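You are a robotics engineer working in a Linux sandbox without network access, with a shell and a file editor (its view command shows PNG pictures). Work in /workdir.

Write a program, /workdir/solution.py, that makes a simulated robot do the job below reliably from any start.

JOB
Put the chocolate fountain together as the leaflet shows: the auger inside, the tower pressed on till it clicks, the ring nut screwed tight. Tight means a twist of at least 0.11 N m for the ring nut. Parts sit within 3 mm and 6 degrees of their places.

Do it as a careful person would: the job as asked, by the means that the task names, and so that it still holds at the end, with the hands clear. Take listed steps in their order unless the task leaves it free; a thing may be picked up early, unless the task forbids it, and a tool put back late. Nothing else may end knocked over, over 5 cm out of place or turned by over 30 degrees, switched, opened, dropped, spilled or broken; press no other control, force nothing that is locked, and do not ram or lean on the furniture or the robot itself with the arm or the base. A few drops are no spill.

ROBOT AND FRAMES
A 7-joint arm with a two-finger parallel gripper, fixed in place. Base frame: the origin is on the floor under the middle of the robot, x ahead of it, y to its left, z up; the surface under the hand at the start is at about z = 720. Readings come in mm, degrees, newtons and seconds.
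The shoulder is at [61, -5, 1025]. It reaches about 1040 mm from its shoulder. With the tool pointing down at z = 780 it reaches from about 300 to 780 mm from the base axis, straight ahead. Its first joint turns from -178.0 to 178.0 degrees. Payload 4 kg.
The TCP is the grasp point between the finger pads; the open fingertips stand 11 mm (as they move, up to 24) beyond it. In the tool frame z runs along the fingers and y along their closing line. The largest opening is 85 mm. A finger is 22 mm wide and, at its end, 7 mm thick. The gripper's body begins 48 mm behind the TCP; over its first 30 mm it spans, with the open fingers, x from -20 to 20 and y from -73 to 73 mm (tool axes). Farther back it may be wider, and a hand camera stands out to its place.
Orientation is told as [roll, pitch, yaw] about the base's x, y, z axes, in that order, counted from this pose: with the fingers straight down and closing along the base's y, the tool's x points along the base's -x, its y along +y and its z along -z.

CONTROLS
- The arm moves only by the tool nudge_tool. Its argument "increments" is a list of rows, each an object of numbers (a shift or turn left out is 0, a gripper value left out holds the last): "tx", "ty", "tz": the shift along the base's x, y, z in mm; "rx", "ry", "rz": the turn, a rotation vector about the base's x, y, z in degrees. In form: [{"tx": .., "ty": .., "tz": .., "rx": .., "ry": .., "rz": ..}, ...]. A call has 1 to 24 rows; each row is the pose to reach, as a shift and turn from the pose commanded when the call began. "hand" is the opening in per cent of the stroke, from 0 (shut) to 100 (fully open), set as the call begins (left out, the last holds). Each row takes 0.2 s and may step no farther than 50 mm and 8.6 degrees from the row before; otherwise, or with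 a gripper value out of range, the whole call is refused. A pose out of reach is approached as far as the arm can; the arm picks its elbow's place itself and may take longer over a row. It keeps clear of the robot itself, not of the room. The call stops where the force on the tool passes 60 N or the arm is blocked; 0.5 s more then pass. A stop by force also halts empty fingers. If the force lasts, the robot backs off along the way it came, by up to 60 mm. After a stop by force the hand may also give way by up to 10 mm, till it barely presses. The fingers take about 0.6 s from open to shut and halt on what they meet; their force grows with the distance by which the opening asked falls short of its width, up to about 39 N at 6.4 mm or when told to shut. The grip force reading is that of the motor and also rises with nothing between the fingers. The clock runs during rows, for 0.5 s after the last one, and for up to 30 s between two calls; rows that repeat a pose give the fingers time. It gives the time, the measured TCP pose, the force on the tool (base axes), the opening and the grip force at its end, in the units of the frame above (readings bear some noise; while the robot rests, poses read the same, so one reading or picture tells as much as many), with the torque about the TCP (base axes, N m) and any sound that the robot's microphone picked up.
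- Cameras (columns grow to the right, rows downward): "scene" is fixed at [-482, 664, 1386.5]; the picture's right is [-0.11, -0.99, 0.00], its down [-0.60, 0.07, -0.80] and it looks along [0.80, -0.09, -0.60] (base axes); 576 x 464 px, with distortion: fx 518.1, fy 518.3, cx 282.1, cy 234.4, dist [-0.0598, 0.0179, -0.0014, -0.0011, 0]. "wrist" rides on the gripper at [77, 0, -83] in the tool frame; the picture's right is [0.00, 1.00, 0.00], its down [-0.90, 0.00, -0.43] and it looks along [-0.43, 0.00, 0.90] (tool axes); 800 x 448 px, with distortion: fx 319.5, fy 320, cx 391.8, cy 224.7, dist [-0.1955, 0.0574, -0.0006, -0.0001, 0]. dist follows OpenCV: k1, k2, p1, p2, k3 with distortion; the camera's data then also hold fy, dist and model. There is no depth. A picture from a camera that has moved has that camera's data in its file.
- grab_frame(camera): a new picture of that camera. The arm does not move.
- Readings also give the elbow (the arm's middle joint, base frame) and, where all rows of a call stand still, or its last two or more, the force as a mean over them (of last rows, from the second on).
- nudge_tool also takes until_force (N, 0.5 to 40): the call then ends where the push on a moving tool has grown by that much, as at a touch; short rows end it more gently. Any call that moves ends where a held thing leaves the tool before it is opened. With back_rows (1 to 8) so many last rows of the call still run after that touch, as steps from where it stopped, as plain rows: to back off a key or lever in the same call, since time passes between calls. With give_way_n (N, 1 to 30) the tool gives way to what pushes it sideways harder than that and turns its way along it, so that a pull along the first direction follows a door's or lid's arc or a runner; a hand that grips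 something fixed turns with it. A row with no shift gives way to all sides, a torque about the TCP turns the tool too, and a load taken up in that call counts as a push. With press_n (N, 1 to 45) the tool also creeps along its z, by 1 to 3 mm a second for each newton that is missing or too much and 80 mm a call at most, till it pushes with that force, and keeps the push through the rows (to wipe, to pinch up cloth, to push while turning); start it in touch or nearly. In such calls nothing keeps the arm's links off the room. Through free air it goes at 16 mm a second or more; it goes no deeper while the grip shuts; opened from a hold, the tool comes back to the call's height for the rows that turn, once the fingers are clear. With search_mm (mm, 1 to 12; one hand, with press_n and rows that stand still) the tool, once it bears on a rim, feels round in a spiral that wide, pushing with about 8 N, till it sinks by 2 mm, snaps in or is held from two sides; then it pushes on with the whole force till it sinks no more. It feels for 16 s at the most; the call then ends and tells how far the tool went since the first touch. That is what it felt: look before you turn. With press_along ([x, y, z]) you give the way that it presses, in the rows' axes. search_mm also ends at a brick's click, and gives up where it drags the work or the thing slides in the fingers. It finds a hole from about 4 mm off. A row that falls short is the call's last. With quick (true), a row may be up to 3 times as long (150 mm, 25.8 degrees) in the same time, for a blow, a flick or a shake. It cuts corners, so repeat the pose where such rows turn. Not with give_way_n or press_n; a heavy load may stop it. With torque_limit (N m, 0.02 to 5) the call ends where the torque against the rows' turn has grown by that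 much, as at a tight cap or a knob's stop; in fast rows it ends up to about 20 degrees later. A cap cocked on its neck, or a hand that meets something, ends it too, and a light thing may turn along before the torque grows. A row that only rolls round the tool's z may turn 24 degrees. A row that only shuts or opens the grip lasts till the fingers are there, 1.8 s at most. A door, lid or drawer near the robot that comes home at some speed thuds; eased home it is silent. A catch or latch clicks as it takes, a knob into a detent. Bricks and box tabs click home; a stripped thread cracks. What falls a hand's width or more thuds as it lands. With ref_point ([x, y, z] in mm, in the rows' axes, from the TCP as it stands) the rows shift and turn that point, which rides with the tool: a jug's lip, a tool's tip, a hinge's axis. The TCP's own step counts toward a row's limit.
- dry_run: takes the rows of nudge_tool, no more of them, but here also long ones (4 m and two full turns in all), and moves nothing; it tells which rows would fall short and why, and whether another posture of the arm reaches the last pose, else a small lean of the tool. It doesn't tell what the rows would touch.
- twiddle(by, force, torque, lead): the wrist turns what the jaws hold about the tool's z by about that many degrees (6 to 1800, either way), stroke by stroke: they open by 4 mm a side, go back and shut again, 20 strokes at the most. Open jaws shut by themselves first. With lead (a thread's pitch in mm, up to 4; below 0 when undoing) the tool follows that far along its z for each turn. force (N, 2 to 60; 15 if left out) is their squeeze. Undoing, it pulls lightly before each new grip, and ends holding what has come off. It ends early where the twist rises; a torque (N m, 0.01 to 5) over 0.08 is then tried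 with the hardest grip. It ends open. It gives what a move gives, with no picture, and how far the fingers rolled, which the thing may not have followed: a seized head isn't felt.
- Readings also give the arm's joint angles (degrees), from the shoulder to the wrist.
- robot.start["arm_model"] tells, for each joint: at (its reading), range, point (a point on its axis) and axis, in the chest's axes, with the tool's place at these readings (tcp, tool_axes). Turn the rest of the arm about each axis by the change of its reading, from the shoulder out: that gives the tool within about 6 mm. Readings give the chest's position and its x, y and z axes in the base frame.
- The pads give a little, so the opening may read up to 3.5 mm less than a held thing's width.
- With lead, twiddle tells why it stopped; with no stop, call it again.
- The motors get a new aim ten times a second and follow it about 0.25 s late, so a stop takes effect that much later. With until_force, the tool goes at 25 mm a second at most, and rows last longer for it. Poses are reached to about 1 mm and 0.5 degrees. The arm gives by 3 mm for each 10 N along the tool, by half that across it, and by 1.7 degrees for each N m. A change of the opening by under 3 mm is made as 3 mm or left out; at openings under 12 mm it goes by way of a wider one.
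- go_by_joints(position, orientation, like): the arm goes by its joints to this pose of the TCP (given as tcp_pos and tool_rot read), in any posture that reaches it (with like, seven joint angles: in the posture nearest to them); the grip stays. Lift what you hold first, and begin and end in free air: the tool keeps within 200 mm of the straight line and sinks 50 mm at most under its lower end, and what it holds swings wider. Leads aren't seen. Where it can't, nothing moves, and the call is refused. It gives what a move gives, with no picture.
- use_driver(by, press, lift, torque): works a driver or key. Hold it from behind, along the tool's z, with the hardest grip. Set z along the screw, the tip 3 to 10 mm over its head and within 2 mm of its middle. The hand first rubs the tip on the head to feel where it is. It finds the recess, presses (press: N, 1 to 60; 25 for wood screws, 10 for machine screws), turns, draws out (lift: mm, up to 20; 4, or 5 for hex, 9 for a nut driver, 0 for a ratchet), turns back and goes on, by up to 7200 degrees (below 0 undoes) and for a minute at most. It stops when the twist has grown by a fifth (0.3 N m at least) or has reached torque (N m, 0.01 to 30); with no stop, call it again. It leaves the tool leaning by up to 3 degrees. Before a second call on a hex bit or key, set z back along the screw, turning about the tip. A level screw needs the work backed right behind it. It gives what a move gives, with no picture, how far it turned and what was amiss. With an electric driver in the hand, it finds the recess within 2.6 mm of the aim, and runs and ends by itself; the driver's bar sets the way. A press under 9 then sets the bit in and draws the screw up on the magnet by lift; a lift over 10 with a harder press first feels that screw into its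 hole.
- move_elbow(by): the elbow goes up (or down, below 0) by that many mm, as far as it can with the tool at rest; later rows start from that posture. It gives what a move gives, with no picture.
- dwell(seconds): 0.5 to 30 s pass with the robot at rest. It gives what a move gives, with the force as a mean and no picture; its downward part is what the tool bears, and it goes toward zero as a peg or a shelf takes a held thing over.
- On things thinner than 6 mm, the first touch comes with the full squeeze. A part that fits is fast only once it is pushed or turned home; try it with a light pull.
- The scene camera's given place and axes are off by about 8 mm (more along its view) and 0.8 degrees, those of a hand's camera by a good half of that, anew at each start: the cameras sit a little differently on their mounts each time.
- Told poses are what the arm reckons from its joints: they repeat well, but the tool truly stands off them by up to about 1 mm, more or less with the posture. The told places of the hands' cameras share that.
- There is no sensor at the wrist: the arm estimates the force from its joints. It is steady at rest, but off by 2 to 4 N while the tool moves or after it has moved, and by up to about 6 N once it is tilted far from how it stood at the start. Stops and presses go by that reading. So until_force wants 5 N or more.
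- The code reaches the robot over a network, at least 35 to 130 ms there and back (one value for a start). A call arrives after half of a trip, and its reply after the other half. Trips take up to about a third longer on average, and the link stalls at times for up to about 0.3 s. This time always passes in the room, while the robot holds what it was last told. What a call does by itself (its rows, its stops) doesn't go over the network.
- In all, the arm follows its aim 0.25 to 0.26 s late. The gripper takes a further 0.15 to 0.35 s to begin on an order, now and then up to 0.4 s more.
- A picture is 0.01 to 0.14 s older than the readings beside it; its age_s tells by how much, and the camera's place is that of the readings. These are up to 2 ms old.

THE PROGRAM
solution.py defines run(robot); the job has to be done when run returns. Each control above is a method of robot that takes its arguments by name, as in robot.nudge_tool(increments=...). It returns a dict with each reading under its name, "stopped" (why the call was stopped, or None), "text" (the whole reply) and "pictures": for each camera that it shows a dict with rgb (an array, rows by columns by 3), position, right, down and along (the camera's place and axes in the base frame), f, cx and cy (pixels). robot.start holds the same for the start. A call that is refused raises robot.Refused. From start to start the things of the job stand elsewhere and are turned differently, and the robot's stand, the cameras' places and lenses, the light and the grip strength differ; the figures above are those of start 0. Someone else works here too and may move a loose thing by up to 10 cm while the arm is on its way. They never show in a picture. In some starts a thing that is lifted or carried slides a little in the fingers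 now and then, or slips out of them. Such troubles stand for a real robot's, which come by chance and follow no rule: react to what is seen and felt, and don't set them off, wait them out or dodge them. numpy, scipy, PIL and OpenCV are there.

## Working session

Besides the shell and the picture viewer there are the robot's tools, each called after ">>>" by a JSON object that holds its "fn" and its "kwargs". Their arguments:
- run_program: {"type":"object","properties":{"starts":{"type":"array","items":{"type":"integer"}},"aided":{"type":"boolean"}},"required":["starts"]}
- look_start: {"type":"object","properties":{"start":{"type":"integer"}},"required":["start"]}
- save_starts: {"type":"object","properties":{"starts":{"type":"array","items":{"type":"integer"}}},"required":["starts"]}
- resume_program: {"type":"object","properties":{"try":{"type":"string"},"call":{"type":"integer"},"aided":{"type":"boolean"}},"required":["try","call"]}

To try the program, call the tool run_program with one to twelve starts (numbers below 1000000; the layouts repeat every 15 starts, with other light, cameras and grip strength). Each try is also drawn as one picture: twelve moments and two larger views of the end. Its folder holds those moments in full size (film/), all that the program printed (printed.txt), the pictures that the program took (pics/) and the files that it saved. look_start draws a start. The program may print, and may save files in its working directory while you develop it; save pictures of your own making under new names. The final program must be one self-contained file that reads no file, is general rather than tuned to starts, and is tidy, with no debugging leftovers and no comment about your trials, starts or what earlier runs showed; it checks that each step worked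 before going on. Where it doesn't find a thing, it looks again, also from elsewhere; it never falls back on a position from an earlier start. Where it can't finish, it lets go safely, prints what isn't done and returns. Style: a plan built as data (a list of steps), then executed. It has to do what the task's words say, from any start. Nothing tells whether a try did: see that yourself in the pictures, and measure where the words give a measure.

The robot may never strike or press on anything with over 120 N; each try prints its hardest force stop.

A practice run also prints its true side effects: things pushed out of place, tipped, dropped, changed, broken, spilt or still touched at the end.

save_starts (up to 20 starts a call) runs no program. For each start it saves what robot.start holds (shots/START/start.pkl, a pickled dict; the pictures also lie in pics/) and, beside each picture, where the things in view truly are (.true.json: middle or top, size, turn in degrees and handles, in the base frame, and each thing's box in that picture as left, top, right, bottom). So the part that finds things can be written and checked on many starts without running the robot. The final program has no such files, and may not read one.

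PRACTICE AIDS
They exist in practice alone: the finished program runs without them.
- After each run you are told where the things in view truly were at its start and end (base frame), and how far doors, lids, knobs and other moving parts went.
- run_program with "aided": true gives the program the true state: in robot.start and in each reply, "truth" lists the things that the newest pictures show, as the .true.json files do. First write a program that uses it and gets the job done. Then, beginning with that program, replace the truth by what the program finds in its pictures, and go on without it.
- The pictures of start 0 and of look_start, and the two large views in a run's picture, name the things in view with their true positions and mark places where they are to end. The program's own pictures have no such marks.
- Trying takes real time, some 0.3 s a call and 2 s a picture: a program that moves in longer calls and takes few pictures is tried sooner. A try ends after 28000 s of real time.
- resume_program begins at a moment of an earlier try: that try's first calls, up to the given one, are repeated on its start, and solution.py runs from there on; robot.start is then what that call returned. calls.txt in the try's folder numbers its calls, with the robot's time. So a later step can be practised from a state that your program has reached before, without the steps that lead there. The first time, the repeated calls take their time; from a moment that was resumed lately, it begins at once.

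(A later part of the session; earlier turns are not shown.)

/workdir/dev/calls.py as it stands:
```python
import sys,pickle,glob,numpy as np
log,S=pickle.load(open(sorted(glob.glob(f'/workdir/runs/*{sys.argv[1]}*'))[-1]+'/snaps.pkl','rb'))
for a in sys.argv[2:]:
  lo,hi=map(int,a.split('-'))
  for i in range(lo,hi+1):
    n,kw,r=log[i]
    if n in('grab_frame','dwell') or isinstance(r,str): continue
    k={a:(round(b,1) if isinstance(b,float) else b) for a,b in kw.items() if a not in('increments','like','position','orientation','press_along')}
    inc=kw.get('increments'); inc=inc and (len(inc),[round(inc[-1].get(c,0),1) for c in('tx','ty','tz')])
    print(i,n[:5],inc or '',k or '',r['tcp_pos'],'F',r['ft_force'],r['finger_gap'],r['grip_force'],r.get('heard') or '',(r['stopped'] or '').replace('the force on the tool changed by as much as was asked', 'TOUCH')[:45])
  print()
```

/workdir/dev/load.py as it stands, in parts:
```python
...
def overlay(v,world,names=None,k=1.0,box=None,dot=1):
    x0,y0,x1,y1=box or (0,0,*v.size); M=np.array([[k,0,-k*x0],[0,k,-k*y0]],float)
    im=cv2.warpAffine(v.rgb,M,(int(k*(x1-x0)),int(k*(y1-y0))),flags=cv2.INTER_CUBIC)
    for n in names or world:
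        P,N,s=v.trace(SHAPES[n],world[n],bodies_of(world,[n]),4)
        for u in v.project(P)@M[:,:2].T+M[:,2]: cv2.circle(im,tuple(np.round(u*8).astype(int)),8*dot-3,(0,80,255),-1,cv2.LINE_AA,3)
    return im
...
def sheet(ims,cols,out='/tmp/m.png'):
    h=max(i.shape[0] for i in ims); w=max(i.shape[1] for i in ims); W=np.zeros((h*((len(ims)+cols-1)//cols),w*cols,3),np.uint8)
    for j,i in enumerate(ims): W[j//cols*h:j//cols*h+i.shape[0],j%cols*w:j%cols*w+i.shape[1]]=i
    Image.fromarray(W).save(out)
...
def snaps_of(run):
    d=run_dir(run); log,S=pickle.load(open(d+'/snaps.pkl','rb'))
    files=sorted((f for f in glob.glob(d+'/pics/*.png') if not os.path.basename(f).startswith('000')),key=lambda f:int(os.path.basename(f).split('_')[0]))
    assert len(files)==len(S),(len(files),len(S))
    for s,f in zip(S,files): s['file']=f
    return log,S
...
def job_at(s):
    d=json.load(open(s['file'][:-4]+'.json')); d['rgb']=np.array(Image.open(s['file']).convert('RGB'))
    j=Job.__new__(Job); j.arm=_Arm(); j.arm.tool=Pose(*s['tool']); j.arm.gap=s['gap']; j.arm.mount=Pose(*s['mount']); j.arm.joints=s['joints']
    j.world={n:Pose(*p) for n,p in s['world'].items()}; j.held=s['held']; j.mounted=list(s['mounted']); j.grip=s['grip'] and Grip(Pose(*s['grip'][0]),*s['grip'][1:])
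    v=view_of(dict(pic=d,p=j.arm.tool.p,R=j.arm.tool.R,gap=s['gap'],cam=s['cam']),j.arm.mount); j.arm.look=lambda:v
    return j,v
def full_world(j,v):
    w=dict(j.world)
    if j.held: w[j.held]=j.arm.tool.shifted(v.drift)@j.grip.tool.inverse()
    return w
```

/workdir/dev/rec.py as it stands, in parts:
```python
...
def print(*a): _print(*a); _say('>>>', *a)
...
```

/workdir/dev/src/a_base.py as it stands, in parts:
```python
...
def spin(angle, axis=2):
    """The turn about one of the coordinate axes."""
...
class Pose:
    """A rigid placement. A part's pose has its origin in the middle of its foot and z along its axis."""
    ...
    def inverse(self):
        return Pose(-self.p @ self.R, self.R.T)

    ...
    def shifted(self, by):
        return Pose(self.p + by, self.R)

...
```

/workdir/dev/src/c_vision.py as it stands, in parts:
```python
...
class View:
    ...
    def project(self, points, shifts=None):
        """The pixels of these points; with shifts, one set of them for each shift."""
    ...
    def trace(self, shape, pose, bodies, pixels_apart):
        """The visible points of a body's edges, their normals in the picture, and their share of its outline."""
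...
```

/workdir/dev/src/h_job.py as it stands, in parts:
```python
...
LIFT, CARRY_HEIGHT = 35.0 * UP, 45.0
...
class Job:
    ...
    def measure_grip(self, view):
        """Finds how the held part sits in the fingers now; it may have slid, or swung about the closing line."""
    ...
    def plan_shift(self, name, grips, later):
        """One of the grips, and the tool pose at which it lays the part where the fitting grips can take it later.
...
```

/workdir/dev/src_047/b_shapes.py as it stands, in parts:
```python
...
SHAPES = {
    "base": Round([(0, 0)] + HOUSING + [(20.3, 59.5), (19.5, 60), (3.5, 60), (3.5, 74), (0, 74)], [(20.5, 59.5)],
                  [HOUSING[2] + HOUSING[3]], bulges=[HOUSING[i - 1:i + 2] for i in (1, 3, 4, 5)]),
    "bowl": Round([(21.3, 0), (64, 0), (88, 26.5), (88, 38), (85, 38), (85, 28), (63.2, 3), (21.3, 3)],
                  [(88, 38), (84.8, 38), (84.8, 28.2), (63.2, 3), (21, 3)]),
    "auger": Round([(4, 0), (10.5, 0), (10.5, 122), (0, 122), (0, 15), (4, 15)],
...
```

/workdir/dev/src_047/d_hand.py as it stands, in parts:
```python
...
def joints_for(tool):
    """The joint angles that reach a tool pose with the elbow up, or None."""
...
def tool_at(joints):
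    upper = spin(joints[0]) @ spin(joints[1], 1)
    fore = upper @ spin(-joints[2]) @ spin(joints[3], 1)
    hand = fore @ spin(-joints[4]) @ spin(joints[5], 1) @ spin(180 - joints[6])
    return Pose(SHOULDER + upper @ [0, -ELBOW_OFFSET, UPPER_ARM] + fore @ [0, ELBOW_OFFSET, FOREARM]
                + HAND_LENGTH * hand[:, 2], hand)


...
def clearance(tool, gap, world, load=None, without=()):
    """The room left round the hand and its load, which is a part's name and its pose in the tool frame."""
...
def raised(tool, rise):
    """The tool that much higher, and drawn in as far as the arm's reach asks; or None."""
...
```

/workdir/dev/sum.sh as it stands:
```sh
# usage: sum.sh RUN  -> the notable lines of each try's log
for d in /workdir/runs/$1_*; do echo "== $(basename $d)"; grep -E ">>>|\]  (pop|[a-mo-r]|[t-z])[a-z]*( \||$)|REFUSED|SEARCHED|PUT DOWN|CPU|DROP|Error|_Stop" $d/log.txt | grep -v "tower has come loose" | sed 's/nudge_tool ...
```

```bash
cd /workdir; sh dev/sum.sh 048 40
```

```text
== 048_start56
[180 p30 326s] DROP large tier [ 49.4 -46.1 222.8]
[182 p30 330s] >>> the large tier has left the fingers
[216 p40 408s] SEARCHED {'large tier': ([423.0, 431.0, 786.0], 53)}
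[275 p49 541s] DROP medium tier [-94.1  49.6 228.2]
[277 p49 545s] >>> the medium tier has left the fingers
[290 p53 561s] SEARCHED {'medium tier': ([161.0, 624.0, 742.0], 177)}
[292 p53 575s] REFUSED go_by_joints it found no way there; nothing moved
[311 p54 614s] >>> the medium tier has left the fingers
[325 p58 636s] SEARCHED {'medium tier': ([190.0, 651.0, 742.0], 175)}
[338 p60 669s] PUT DOWN medium tier [132.8 509.1 794.7]
[340 p60 680s] REFUSED go_by_joints it found no way there; nothing moved
[349 p60 692s] REFUSED go_by_joints it found no way there; nothing moved
[359 p60 708s] >>> the medium tier has left the fingers
[373 p64 732s] SEARCHED {'medium tier': ([180.0, 630.0, 741.0], 175)}
[373 p64 732s] >>> there is no clear way for the hand
[378 p65 750s] REFUSED go_by_joints it found no way there; nothing moved
[395 p67 793s] PUT DOWN medium tier [131.9 498.3 799.3]
[395 p67 793s] >>> there is no clear way for the hand
[396 p67 803s] PUT DOWN medium tier [131.9 498.3 799.3]
[396 p67 803s] >>> there is no clear way for the hand
[397 p67 812s] PUT DOWN medium tier [131.9 498.3 799.3]
[397 p67 812s] >>> there is no clear way for the hand
[398 p67 821s] >>> Not done: slide the medium tier down the tower; slide the small tier down the tower; put the crown on; make sure that the tower is 
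[398 p67 821s] CPU 236 s
== 048_start60
[191 p30 328s] DROP large tier [ 49.6 -34.6 227.4]
[193 p30 332s] >>> the large tier has left the fingers
[226 p40 405s] SEARCHED {'large tier': ([412.0, 581.0, 790.0], 62)}
[286 p48 522s] DROP medium tier [-150.7   69.6   44.9]
[288 p48 526s] >>> the medium tier has left the fingers
[302 p52 544s] SEARCHED {'medium tier': ([172.0, 699.0, 740.0], 0)}
[355 p60 636s] DROP small tier [ 51.7 -92.8 231.5]
[357 p60 640s] >>> the small tier has left the fingers
[370 p64 656s] SEARCHED {'small tier': ([410.0, 484.0, 740.0], 174)}
[380 p66 684s] PUT DOWN small tier [224.2 465.5 790. ]
[405 p72 730s] SEARCHED {'small tier': ([230.0, 481.0, 740.0], 1)}
[453 p80 818s] DROP crown [-77.9  43.8 205. ]
[455 p80 823s] >>> the crown has left the fingers
[469 p84 841s] SEARCHED {'crown': ([269.0, 720.0, 732.0], 0)}
[469 p84 841s] >>> the hand can't get at the crown
[473 p85 848s] >>> the hand can't get at the crown
[477 p86 852s] >>> the hand can't get at the crown
[481 p87 858s] >>> the hand can't get at the crown
[485 p88 862s] >>> the hand can't get at the crown
[489 p89 867s] >>> the hand can't get at the crown
[491 p89 871s] >>> Not done: put the crown on; make sure that the tower is still clicked; set the ring nut on its thread.
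[491 p89 871s] CPU 213 s
== 048_start61
[171 p30 294s] DROP large tier [ -7.1 -97.8 211.5]
[173 p30 298s] >>> the large tier has left the fingers
[186 p34 317s] SEARCHED {'large tier': ([591.0, -11.0, 741.0], 180)}
[197 p36 342s] PUT DOWN large tier [ 498.5 -103.9  806.3]
[220 p42 379s] SEARCHED {'large tier': ([545.0, -8.0, 741.0], 0)}
[230 p43 403s] >>> the large tier has left the fingers
[244 p47 426s] SEARCHED {'large tier': ([545.0, -7.0, 740.0], 0)}
[296 p55 535s] DROP medium tier [-29.9  98.7 228.1]
[298 p55 539s] >>> the medium tier has left the fingers
[311 p59 553s] SEARCHED {'medium tier': ([571.0, 424.0, 740.0], 174)}
[328 p61 590s] PUT DOWN medium tier [ 537.9 -118.5  799.3]
[328 p61 590s] >>> there is no clear way for the hand
[329 p61 600s] PUT DOWN medium tier [ 537.9 -118.5  799.3]
[329 p61 600s] >>> there is no clear way for the hand
[330 p61 608s] PUT DOWN medium tier [ 537.9 -118.5  799.3]
[331 p61 608s] REFUSED go_by_joints it found no way there; nothing moved
[341 p61 627s] REFUSED go_by_joints it found no way there; nothing moved
[373 p67 674s] SEARCHED {'medium tier': ([501.0, -139.0, 738.0], 4)}
[427 p75 768s] DROP small tier [ -50.8 -145.9   50. ]
[429 p75 773s] >>> the small tier has left the fingers
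[443 p79 790s] SEARCHED {'small tier': ([572.0, 77.0, 740.0], 0)}
[504 p89 882s] DROP crown [ -5.   25.2 224.8]
[506 p89 886s] >>> the crown has left the fingers
[555 p103 991s] SEARCHED {'crown': ([400.0, 419.0, 749.0], 116)}
[559 p104 1025s] >>> the crown is no longer where it was
[594 p114 1101s] SEARCHED {'crown': ([400.0, 436.0, 750.0], 116)}
[598 p115 1137s] >>> the crown is no longer where it was
[646 p129 1240s] SEARCHED {'crown': ([400.0, 433.0, 750.0], 116)}
[650 p130 1272s] >>> the crown is no longer where it was
[691 p142 1364s] SEARCHED {'crown': ([398.0, 486.0, 747.0], 116)}
[695 p143 1396s] >>> the crown is no longer where it was
[760 p163 1545s] SEARCHED {'crown': False}
[760 p163 1545s] >>> Traceback (most recent call last):
    if _lost[0] > 0 and s.mounted: raise _Stop('lost ' + need)
<run_path>._Stop: lost crown
[760 p163 1545s] CPU 336 s
== 048_start62
[45 p11 113s] >>> the fountain is not where it was
[49 p12 117s] >>> the fountain is not where it was
[53 p13 120s] >>> the fountain is not where it was
[57 p14 124s] >>> the fountain is not where it was
[61 p15 128s] >>> the fountain is not where it was
[68 p17 137s] >>> the fountain is not where it was
[167 p42 383s] SEARCHED {'auger': False}
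[167 p42 383s] >>> Traceback (most recent call last):
    if _lost[0] > 0 and s.mounted: raise _Stop('lost ' + need)
<run_path>._Stop: lost auger
[167 p42 383s] CPU 141 s
```

```bash
cd /workdir; export OMP_NUM_THREADS=1 OPENBLAS_NUM_THREADS=1; head -30 runs/048_start62/log.txt | cut -c1-200; cat > /tmp/t4.py <<'E'
exec(open('/workdir/dev/load.py').read())
log,S=snaps_of('048_start62')
ims=[]
for k in (8,9,10,11,16,17):
    j,v=job_at(S[k]); w=full_world(j,v); print(k,S[k]['held'],S[k]['tool'][0],j.world['base'].p,{n:(t['centre'],t['tilt']) for n,t in S[k]['truth'].items() if n in('base','bowl','auger')})
    ims.append(overlay(v,w,[n for n in ('base','bowl','auger') if n in w]))
sheet(ims,2)
E
python3 /tmp/t4.py
```

```text
[27 p7 53s] TRUTH {'bowl': ([575.0, 325.0, 745.0], 0)}
[30 p8 90s] TRUTH {'bowl': ([575.0, 325.0, 745.0], 0)}
[30 p8 90s] TAKE bowl cost 24 lean 25 open 30.0 [ 50.  70.   0.  42.  22.  82. -36.]
[34 p9 98s]   close look 0.86 [0.2 0.1 0. ] 0.2deg ERR [-0.6 -0.3  1. ] tilt 0/0
[40 p10 107s]   grip [0.6 1.4 0.7] 0.5deg sup 0.79 at [  1.  203.8  35.5] tilt 0.7 ERR [-1.3 -0.6  1.1] tilt 1/1
[40 p10 107s]   gap 6.8
[45 p11 113s] >>> put the bowl on the base: the fountain is not where it was
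[49 p12 117s] >>> put the bowl on the base: the fountain is not where it was
[53 p13 120s] >>> put the bowl on the base: the fountain is not where it was
[57 p14 124s] >>> put the bowl on the base: the fountain is not where it was
[61 p15 128s] >>> put the bowl on the base: the fountain is not where it was
[65 p16 132s]   grip [ 7.3  4.2 -0.4] 5.7deg sup 0.84 at [33.1 43.9 93.8] tilt 5.7 ERR [-1.4 -0.6  0.4] tilt 6/6
[68 p17 137s] >>> put the bowl on the base: the fountain is not where it was
[72 p18 141s]   grip [0.  0.2 0.2] 0.0deg sup 0.86 at [51.3 19.3 91.4] tilt 0.2 ERR [-0.9 -1.4  0.5] tilt 0/0
[79 p19 149s]   grip [ 0.  -0.2 -0.1] 0.1deg sup 0.85 at [-66.4  22.6  92. ] tilt 0.5 ERR [-0.8 -1.1  1. ] tilt 0/0
[86 p20 157s]   grip [-0.6  0.4 -0.6] 0.7deg sup 0.85 at [-0.2  0.5 93. ] tilt 0.5 ERR [-1.3 -0.6  0.6] tilt 0/1
[93 p20 164s]   lower [ 0.1 -0.  91.8] -> [-1.1  0.9 65.3] F [-3.7  3.8  0.5]
[95 p21 165s]   grip [ 0.1  0.3 -0.5] 0.4deg sup 0.82 at [-0.6  0.8 66.1] tilt 0.4 ERR [-1.  -0.6  0.5] tilt 0/0
[98 p21 170s]   lower [-0.2  0.  65.2] -> [-0.6  0.  52.6] F [-3.4  4.9  4.8]
[102 p22 175s]   SEAT bowl ('[-0.8  0.1  1.4] 0.7deg', '0.86') ERR [-0.6 -1.3  0.3] tilt 1/1 ERR [-0.6 -0.5 -0. ] tilt 0/0
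[167 p42 383s] SEARCHED {'auger': False}
[167 p42 383s] TRUTH {'auger': ([630.0, -37.0, 790.0], 13)}
[167 p42 383s] >>> Traceback (most recent call last):
  File "solution.py", line 1779, in run
    try: _run(_R)
         ~~~~^^^^
  File "solution.py", line 1711, in run
    if not carry_out(job, step):
           ~~~~~~~~~^^^^^^^^^^^
  File "solution.py", line 1699, in carry_out
8 None [ 485.   120.2 1058.7] [574.28 119.63 726.  ] {'bowl': ([575.0, 325.0, 745.0], 0), 'auger': ([620.0, -30.0, 787.0], 0), 'base': ([575.0, 120.0, 763.0], 0)}
9 None [536.  429.  816.3] [574.63 119.76 726.52] {'bowl': ([575.0, 325.0, 745.0], 0), 'auger': ([620.0, -30.0, 787.0], 0), 'base': ([575.0, 120.0, 763.0], 0)}
10 bowl [544.6 407.5 802.1] [574.63 119.76 726.52] {'bowl': ([577.0, 324.0, 780.0], 1), 'auger': ([620.0, -30.0, 787.0], 0), 'base': ([575.0, 120.0, 763.0], 0)}
11 bowl [605.1 204.6 857.4] [574.63 119.76 726.52] {'bowl': ([581.0, 116.0, 839.0], 6), 'auger': ([621.0, -31.0, 787.0], 1), 'base': ([564.0, 28.0, 763.0], 0)}
16 bowl [605.  204.6 857.4] [574.63 119.76 726.52] {'bowl': ([581.0, 116.0, 839.0], 6), 'auger': ([621.0, -31.0, 787.0], 1), 'base': ([564.0, 28.0, 763.0], 0)}
17 bowl [574.2 157.5 861.1] [547.64  70.02 726.64] {'bowl': ([548.0, 71.0, 837.0], 0), 'auger': ([621.0, -31.0, 787.0], 1), 'base': ([564.0, 28.0, 763.0], 0)}
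```

View /tmp/m.png

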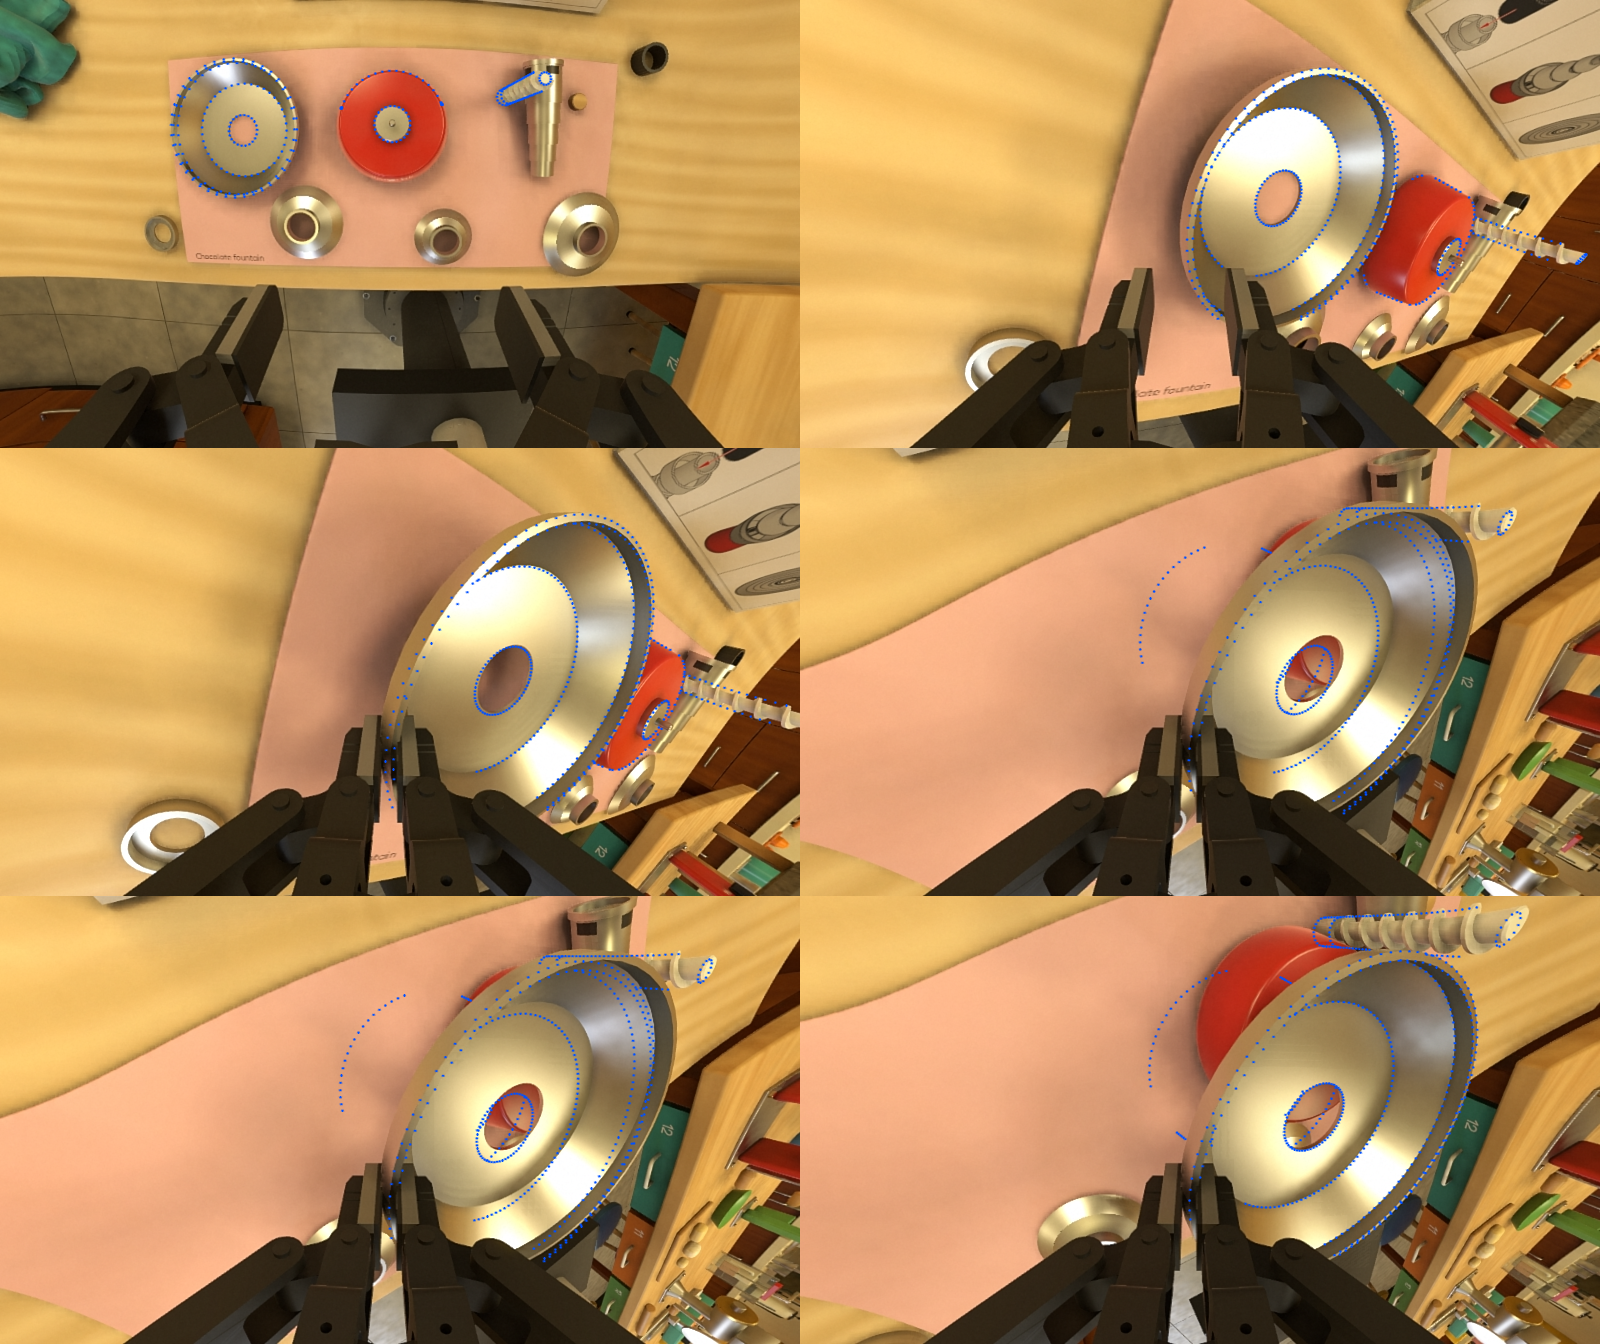

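```bash
cd /workdir; export OMP_NUM_THREADS=1 OPENBLAS_NUM_THREADS=1; python3 dev/calls.py 048_start62 37-46 | cut -c1-260; echo; python3 dev/calls.py 047_start62 37-46 | cut -c1-260; cat > /tmp/t5.py <<'E'
exec(open('/workdir/dev/load.py').read())
log,S=snaps_of('048_start62')
for i in range(38,45):
    n,kw,r=log[i]; print(i,n,r.get('time'),r.get('joint angles'),r.get('ft_force'),[(t['name'],t['centre'],t['yaw']) for t in r.get('truth') or [] if 'base' in t['name']])
j,v=job_at(S[10]); a=np.array(log[40][2]['joint angles'])
for i in (41,42):
    if log[i][0]!='go_by_joints': continue
    b=np.array(log[i][2]['joint angles'])
    for f in np.linspace(0,1,9):
        t=tool_at(a+(b-a)*f); print(i,(t@j.grip.tool.inverse()).p-j.world['base'].p,'%.1f'%clearance(t,7,j.world,('bowl',j.grip.tool.inverse())))
    a=b
E
python3 /tmp/t5.py; ls runs/048_start62/film
```

```text
37 nudge (4, [0, 0, 0]) {'hand': 0.0} [544.5, 407.6, 766.7] F [-0.1, 1.6, 1.2] 6.8 41.8  
38 nudge (6, [0.0, 0.0, 35.0])  [544.7, 407.5, 802.3] F [-0.3, 1.0, -2.0] 6.8 42.3  
41 go_by   [545.7, 406.7, 817.9] F [0.2, 1.4, -1.3] 6.8 41.7  
42 go_by   [604.7, 204.1, 872.7] F [1.0, 2.5, -1.4] 6.4 41.1  
43 go_by   [605.3, 204.8, 857.8] F [0.2, 1.6, -0.9] 6.4 41.6  
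46 nudge (3, [0.0, 0.0, 10.0]) {'until_force': 15} [605.4, 204.5, 867.4] F [-0.1, 2.5, -3.1] 6.4 41.4  


37 nudge (4, [0, 0, 0]) {'hand': 0.0} [543.8, 407.0, 766.5] F [-1.2, 1.5, 1.6] 6.8 42.1  
38 nudge (6, [0.0, 0.0, 35.0])  [544.4, 406.9, 801.6] F [-0.9, 1.2, -3.5] 6.8 42.0  
41 go_by   [545.5, 406.7, 816.4] F [-0.2, 1.1, -2.4] 6.8 41.5  
42 go_by   [605.1, 204.1, 873.2] F [-0.1, 1.8, -1.0] 6.8 41.6  
43 go_by   [606.1, 204.0, 858.0] F [0.0, 2.5, -2.0] 6.8 41.6  
46 nudge (1, [-0.6, 0.8, -0.3])  [605.3, 205.6, 857.1] F [-0.8, 2.0, -1.4] 6.8 42.1  

38 nudge_tool 106.2 [50.0, 67.6, 0.1, 41.1, 20.9, 84.3, -34.4] [-0.3, 1.0, -2.0] [('fountain base', [575.0, 120.0, 763.0], -90.0)]
39 dwell 107.3 [50.0, 67.6, 0.1, 41.0, 20.9, 84.4, -34.3] [-0.2, 1.3, -2.0] [('fountain base', [575.0, 120.0, 763.0], -90.0)]
40 grab_frame None None None [('fountain base', [575.0, 120.0, 763.0], -90.0)]
41 go_by_joints 108.8 [49.9, 66.6, 0.1, 40.4, 20.9, 85.8, -33.6] [0.2, 1.4, -1.3] [('fountain base', [575.0, 120.0, 763.0], -90.0)]
42 go_by_joints 110.7 [29.9, 60.8, 2.6, 43.2, 14.4, 94.7, -49.3] [1.0, 2.5, -1.4] [('fountain base', [564.0, 28.0, 763.0], -95.0)]
43 go_by_joints 111.7 [29.9, 61.7, 2.6, 44.1, 14.3, 92.9, -49.7] [0.2, 1.6, -0.9] [('fountain base', [564.0, 28.0, 763.0], -95.0)]
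44 dwell 112.8 [29.9, 61.6, 2.6, 44.3, 14.3, 92.8, -49.7] [-0.3, 1.8, -1.5] [('fountain base', [564.0, 28.0, 763.0], -95.0)]
00_0s.png
01_12s.png
02_34s.png
03_53s.png
04_100s.png
05_119s.png
06_144s.png
07_170s.png
08_206s.png
09_245s.png
10_294s.png
11_383s.pngTraceback (most recent call last):
  File "/tmp/t5.py", line 5, in <module>
    j,v=job_at(S[10]); a=np.array(log[40][2]['joint angles'])
                                  ~~~~~~~~~~^^^^^^^^^^^^^^^^
KeyError: 'joint angles'
```

```bash
cd /workdir; export OMP_NUM_THREADS=1 OPENBLAS_NUM_THREADS=1; awk -F'[][ ]' '$2>=290' runs/048_start56/log.txt | cut -c1-190 | head -40; python3 dev/calls.py 048_start56 303-311 | cut -c1-200;  python3 dev/calls.py 048_start56 334-359 | cut -c1-200; grep -A3 -E "TAKE (large|medium|small) tier.*open (23|15)" runs/048_start6[01]/log.txt | cut -c1-190
```

```text
[290 p53 561s] SEARCHED {'medium tier': ([161.0, 624.0, 742.0], 177)}
[290 p53 561s] TRUTH {'medium tier': ([163.0, 624.0, 739.0], 180)}
[290 p53 561s] TAKE medium tier cost 38 lean 53 open 23.5 [ 99.  55.   0. 122. -42. -51. -86.]
[292 p53 575s] REFUSED go_by_joints it found no way there; nothing moved
[305 p54 605s]   close look 0.52 [ 0.4 -3.7 -0. ] 0.3deg ERR [-1.6 -4.1  2.8] tilt 177/180
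[311 p54 614s] nudge_tool heard None | stopped in row 6: the held thing left the tool [129.5, 565.2, 801.7] [0.3, -1.7, -3.4] 0.0 
[311 p54 614s] >>> slide the medium tier down the tower: the medium tier has left the fingers
[325 p58 636s] SEARCHED {'medium tier': ([190.0, 651.0, 742.0], 175)}
[325 p58 636s] TRUTH {'medium tier': ([192.0, 650.0, 739.0], 180)}
[325 p58 636s] TAKE medium tier cost 38 lean 57 open 23.5 [ 89.  59.   0. 123. -22. -58. -85.]
[331 p59 658s]   close look 0.60 [ 2.8 -4.7  0.1] 4.7deg ERR [-0.6 -3.7  2.5] tilt 180/180
[338 p60 669s]   grip [0. 0. 0.] 0.0deg sup 0.17 at [-164.   117.8   62. ] tilt 179.7 ERR [-0.9  1.4 15.5] tilt 180/164
[338 p60 669s]   gap 4.0
[338 p60 669s] PUT DOWN medium tier [132.8 509.1 794.7]
[340 p60 680s] REFUSED go_by_joints it found no way there; nothing moved
[349 p60 692s] REFUSED go_by_joints it found no way there; nothing moved
[359 p60 708s] go_by_joints heard thud | the held thing left the tool [175.5, 588.4, 1056.3] [0.1, -1.8, -2.7] 0.0 
[359 p60 708s] >>> slide the medium tier down the tower: the medium tier has left the fingers
[373 p64 732s] SEARCHED {'medium tier': ([180.0, 630.0, 741.0], 175)}
[373 p64 732s] TRUTH {'medium tier': ([182.0, 630.0, 739.0], 180)}
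[373 p64 732s] TAKE medium tier cost 38 lean 54 open 23.5 [ 64.  56.   0. 123.  33. -54.  96.]
[373 p64 732s] >>> slide the medium tier down the tower: there is no clear way for the hand
[377 p65 750s] TRUTH {'medium tier': ([182.0, 630.0, 739.0], 180)}
[377 p65 750s] TAKE medium tier cost 38 lean 54 open 23.5 [ 64.  56.   0. 123.  33. -54.  96.]
[378 p65 750s] REFUSED go_by_joints it found no way there; nothing moved
[389 p66 784s]   close look 0.66 [ 3.  -3.4  0.1] 5.2deg ERR [-0.3 -2.8  2.2] tilt 180/180
[395 p67 793s]   grip [0.5 0.3 1.3] 1.6deg sup 0.82 at [-175.6  101.1   62.2] tilt 178.4 ERR [-0.5 -1.   0.6] tilt 178/178
[395 p67 793s]   gap 2.9
[395 p67 793s] PUT DOWN medium tier [131.9 498.3 799.3]
[395 p67 793s] >>> slide the medium tier down the tower: there is no clear way for the hand
[396 p67 803s] PUT DOWN medium tier [131.9 498.3 799.3]
[396 p67 803s] >>> slide the medium tier down the tower: there is no clear way for the hand
[397 p67 812s] PUT DOWN medium tier [131.9 498.3 799.3]
[397 p67 812s] >>> slide the medium tier down the tower: there is no clear way for the hand
[398 p67 821s] >>> Not done: slide the medium tier down the tower; slide the small tier down the tower; put the crown on; make sure that the tower is still clicked; set the ring nut on its t
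[398 p67 821s] CPU 236 s
303 nudge (4, [0, 0, 0]) {'hand': 27.6} [106.2, 531.5, 799.3] F [0.7, -1.6, -0.5] 23.6 0.1  
306 nudge (9, [19.0, 27.2, -26.6]) {'until_force': 12} [125.7, 558.8, 771.9] F [0.4, -1.8, -1.2] 23.6 0.0  
307 nudge (5, [3.6, 6.7, -5.4]) {'until_force': 12} [129.2, 565.2, 766.9] F [0.4, -1.0, -1.0] 23.6 0.2  
308 nudge (1, [0.1, 0.3, -0.4])  [128.5, 566.1, 766.8] F [0.7, -1.8, -1.7] 23.6 0.1  
309 nudge (1, [0.8, -0.6, -0.3])  [129.7, 565.7, 766.6] F [1.2, -1.6, -1.5] 23.6 0.0  
310 nudge (4, [0, 0, 0]) {'hand': 0.0} [129.3, 565.3, 766.3] F [1.6, -0.8, -1.6] 3.1 38.7  
311 nudge (6, [0.0, 0.0, 35.0])  [129.5, 565.2, 801.7] F [0.3, -1.7, -3.4] 0.0 35.3  stopped in row 6: the held thing left the too

334 nudge (1, [-0.3, 0.6, -0.2])  [169.1, 585.9, 763.1] F [2.0, -2.2, -1.4] 24.0 0.0  
335 nudge (4, [0, 0, 0]) {'hand': 0.0} [169.1, 586.0, 763.2] F [1.9, -1.9, -0.5] 4.0 39.6  
336 nudge (6, [0.0, 0.0, 35.0])  [169.8, 585.2, 797.8] F [0.9, -2.3, -1.9] 3.1 39.1  
339 go_by   [26.6, 590.0, 847.7] F [-0.4, -1.3, -1.0] 2.9 38.5  
341 nudge (4, [-5.8, -6.0, 5.5])  [20.8, 583.8, 853.3] F [0.6, -0.6, -1.8] 2.9 38.8  
342 nudge (4, [-3.8, -6.3, 4.5])  [16.6, 578.1, 858.2] F [-0.2, -2.0, -1.2] 2.9 38.6  
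343 nudge (4, [-0.4, -6.9, 4.2])  [15.8, 570.6, 862.0] F [-0.2, -0.9, -1.0] 2.9 38.1  
344 nudge (4, [2.5, -5.3, 5.3])  [18.9, 565.1, 867.5] F [0.3, -1.4, -1.5] 2.9 38.6  
345 nudge (4, [4.4, -4.9, 5.3])  [23.0, 560.9, 873.1] F [0.8, -2.1, -1.1] 2.9 38.4  
346 nudge (4, [7.8, -4.6, 6.0])  [31.0, 555.9, 878.3] F [-0.2, -0.9, -1.2] 2.9 38.0  
347 nudge (4, [9.7, -2.3, 8.3])  [40.0, 553.9, 887.8] F [0.1, -0.1, -0.7] 2.9 38.2  
348 nudge (4, [12.5, -1.7, 7.9])  [53.2, 551.9, 895.5] F [-1.0, -1.1, -0.5] 2.9 38.2  
350 nudge (4, [12.9, 0.9, 9.8])  [65.7, 552.9, 905.0] F [0.6, -1.9, -2.2] 2.9 38.1  
351 nudge (4, [13.4, 1.2, 11.5])  [79.2, 553.6, 916.4] F [1.5, -0.6, -2.0] 2.9 38.3  
352 nudge (4, [13.4, 3.0, 13.3])  [92.9, 557.1, 929.4] F [0.0, -0.4, -1.4] 2.9 38.0  
353 nudge (4, [13.6, 3.0, 15.7])  [106.1, 559.9, 944.9] F [1.3, -0.7, -2.8] 2.9 38.2  
354 nudge (4, [14.4, 4.5, 17.9])  [121.4, 565.0, 963.6] F [0.4, -2.0, -3.1] 2.9 38.1  
355 nudge (4, [12.8, 4.3, 19.3])  [133.8, 568.5, 982.8] F [1.4, -0.9, -2.3] 2.9 37.7  
356 nudge (4, [13.7, 6.1, 22.7])  [147.6, 574.9, 1005.2] F [0.3, 0.4, -2.9] 2.9 38.1  
357 nudge (4, [12.4, 5.1, 25.3])  [159.6, 579.6, 1030.8] F [-0.8, -1.7, -3.1] 2.9 37.7  
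358 nudge (4, [11.8, 5.6, 27.3])  [172.2, 585.5, 1056.3] F [0.6, -2.4, -2.2] 2.9 37.9  
359 go_by   [175.5, 588.4, 1056.3] F [0.1, -1.8, -2.7] 0.0 35.4 thud the held thing left the tool; the commanded p

runs/048_start60/log.txt:[370 p64 656s] TAKE small tier cost 35 lean 46 open 23.5 [ 30.  72.   0.  51. -41.  83.  48.]
runs/048_start60/log.txt-[374 p65 675s]   close look 0.76 [2.  0.2 0.1] 6.1deg ERR [ 0.  -0.4  1. ] tilt 180/180
runs/048_start60/log.txt-[380 p66 684s]   grip [-0.1 -1.1 -1.6] 3.4deg sup 0.81 at [  89.8 -149.9   63.8] tilt 176.4 ERR [-0.8 -0.5  0.9] tilt 176/177
runs/048_start60/log.txt-[380 p66 684s]   gap 3.2
--
runs/048_start61/log.txt:[186 p34 317s] TAKE large tier cost 40 lean 61 open 23.5 [-34.  77.   0.  56. -47.  92.  52.]
runs/048_start61/log.txt-[191 p35 332s]   close look 0.75 [ 0.8 -1.9 -0. ] 0.4deg ERR [ 1.1 -0.6  1.6] tilt 180/180
runs/048_start61/log.txt-[197 p36 342s]   grip [-1.4 -1.   0.4] 1.5deg sup 0.71 at [ -34.2 -232.9   63.7] tilt 178.4 ERR [-0.1  0.2  0.5] tilt 178/178
runs/048_start61/log.txt-[197 p36 342s]   gap 2.9
--
runs/048_start61/log.txt:[311 p59 553s] TAKE medium tier cost 39 lean 58 open 23.5 [ 33.  60.   0. 124.  13. -61.  97.]
runs/048_start61/log.txt-[317 p60 577s]   close look 0.75 [ 0.9 -1.   0.1] 5.4deg ERR [-0.3  0.1  1.4] tilt 180/180
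runs/048_start61/log.txt-[328 p61 590s]   grip [ 0.3  1.7 -0.8] 2.4deg sup 0.86 at [-55.  202.2  64.6] tilt 177.5 ERR [-0.7  0.4  0.9] tilt 178/178
runs/048_start61/log.txt-[328 p61 590s]   gap 4.3
```

```bash
cd /workdir; export OMP_NUM_THREADS=1 OPENBLAS_NUM_THREADS=1; cat > /tmp/t6.py <<'E'
exec(open('/workdir/dev/load.py').read())
ims=[]
for run,k,n in (('048_start56',54,'medium tier'),('048_start56',66,'medium tier'),('048_start61',35,'large tier'),('048_start60',65,'small tier'),('048_start56',53,'medium tier'),('048_start56',51,'medium tier')):
    log,S=snaps_of(run); j,v=job_at(S[k]); t=S[k]['truth'][n]; print(t)
    w=dict(j.world); w[n]=Pose(np.array(t['centre'])+[0,0,14],spin(180,0))
    P,N,s=v.trace(SHAPES[n],w[n],[],4); uv=v.project(P); c=(uv.min(0)+uv.max(0))/2; h=(uv.max(0)-uv.min(0)).max()/2+10
    ims.append(cv2.resize(overlay(v,w,[n],520/2/h,(c[0]-h,c[1]-h,c[0]+h,c[1]+h)),(520,520)))
sheet(ims,3)
for run,k in (('048_start56',67),('048_start61',61)):
    log,S=snaps_of(run); j,v=job_at(S[k]); j.measure_grip(v); n=j.held
    h=j.plan_shift(n,[j.grip],j.world); g=h.tool.shifted(LIFT); e=joints_for(g); load=(n,j.grip.tool.inverse())
    print(j.arm.joints,e,'room',clearance(j.arm.tool,3,j.world,load),clearance(g,3,j.world,load))
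    for t in (j.arm.tool,g): print('  ',[(r,(q:=raised(t,r)) and round(clearance(q,3,j.world,load))) for r in (15,40,80,130,190,260)])
E
python3 /tmp/t6.py
```

```text
{'name': 'medium tier', 'centre': [163.0, 624.0, 739.0], 'size': [106.0, 106.0, 27.0], 'yaw': 53.0, 'tilt': 180, 'foot_top_z': [726.0, 753.0]}
{'name': 'medium tier', 'centre': [182.0, 630.0, 739.0], 'size': [106.0, 106.0, 27.0], 'yaw': -6.0, 'tilt': 180, 'foot_top_z': [726.0, 753.0]}
{'name': 'large tier', 'centre': [591.0, -12.0, 739.0], 'size': [132.0, 132.0, 27.0], 'yaw': 12.0, 'tilt': 180, 'foot_top_z': [726.0, 753.0]}
{'name': 'small tier', 'centre': [411.0, 484.0, 739.0], 'size': [82.0, 82.0, 27.0], 'yaw': 165.0, 'tilt': 180, 'foot_top_z': [726.0, 753.0]}
{'name': 'medium tier', 'centre': [163.0, 624.0, 739.0], 'size': [106.0, 106.0, 27.0], 'yaw': 53.0, 'tilt': 180, 'foot_top_z': [726.0, 753.0]}
{'name': 'medium tier', 'centre': [163.0, 624.0, 739.0], 'size': [106.0, 106.0, 27.0], 'yaw': 53.0, 'tilt': 180, 'foot_top_z': [726.0, 753.0]}
[ 57.7  52.   -3.6 122.9  41.1 -49.9  88.8] [115.68  73.18   0.    80.04  65.62  95.3   84.27] room 25.27984619140625 35.09889994940302
   [(15, 36), (40, 40), (80, 40), (130, 40), (190, 40), (260, 40)]
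   [(15, 40), (40, 40), (80, 40), (130, 40), (190, 40), (260, 40)]
[ 28.4  52.1  -1.9 124.1  20.8 -51.9  90. ] [-49.81  71.21   0.    88.67 -68.84  91.45  40.81] room 34.095359802246094 35.080115538285185
   [(15, 40), (40, 40), (80, 40), (130, 40), (190, 40), (260, 40)]
   [(15, 40), (40, 40), (80, 40), (130, 40), (190, 40), (260, 40)]
```

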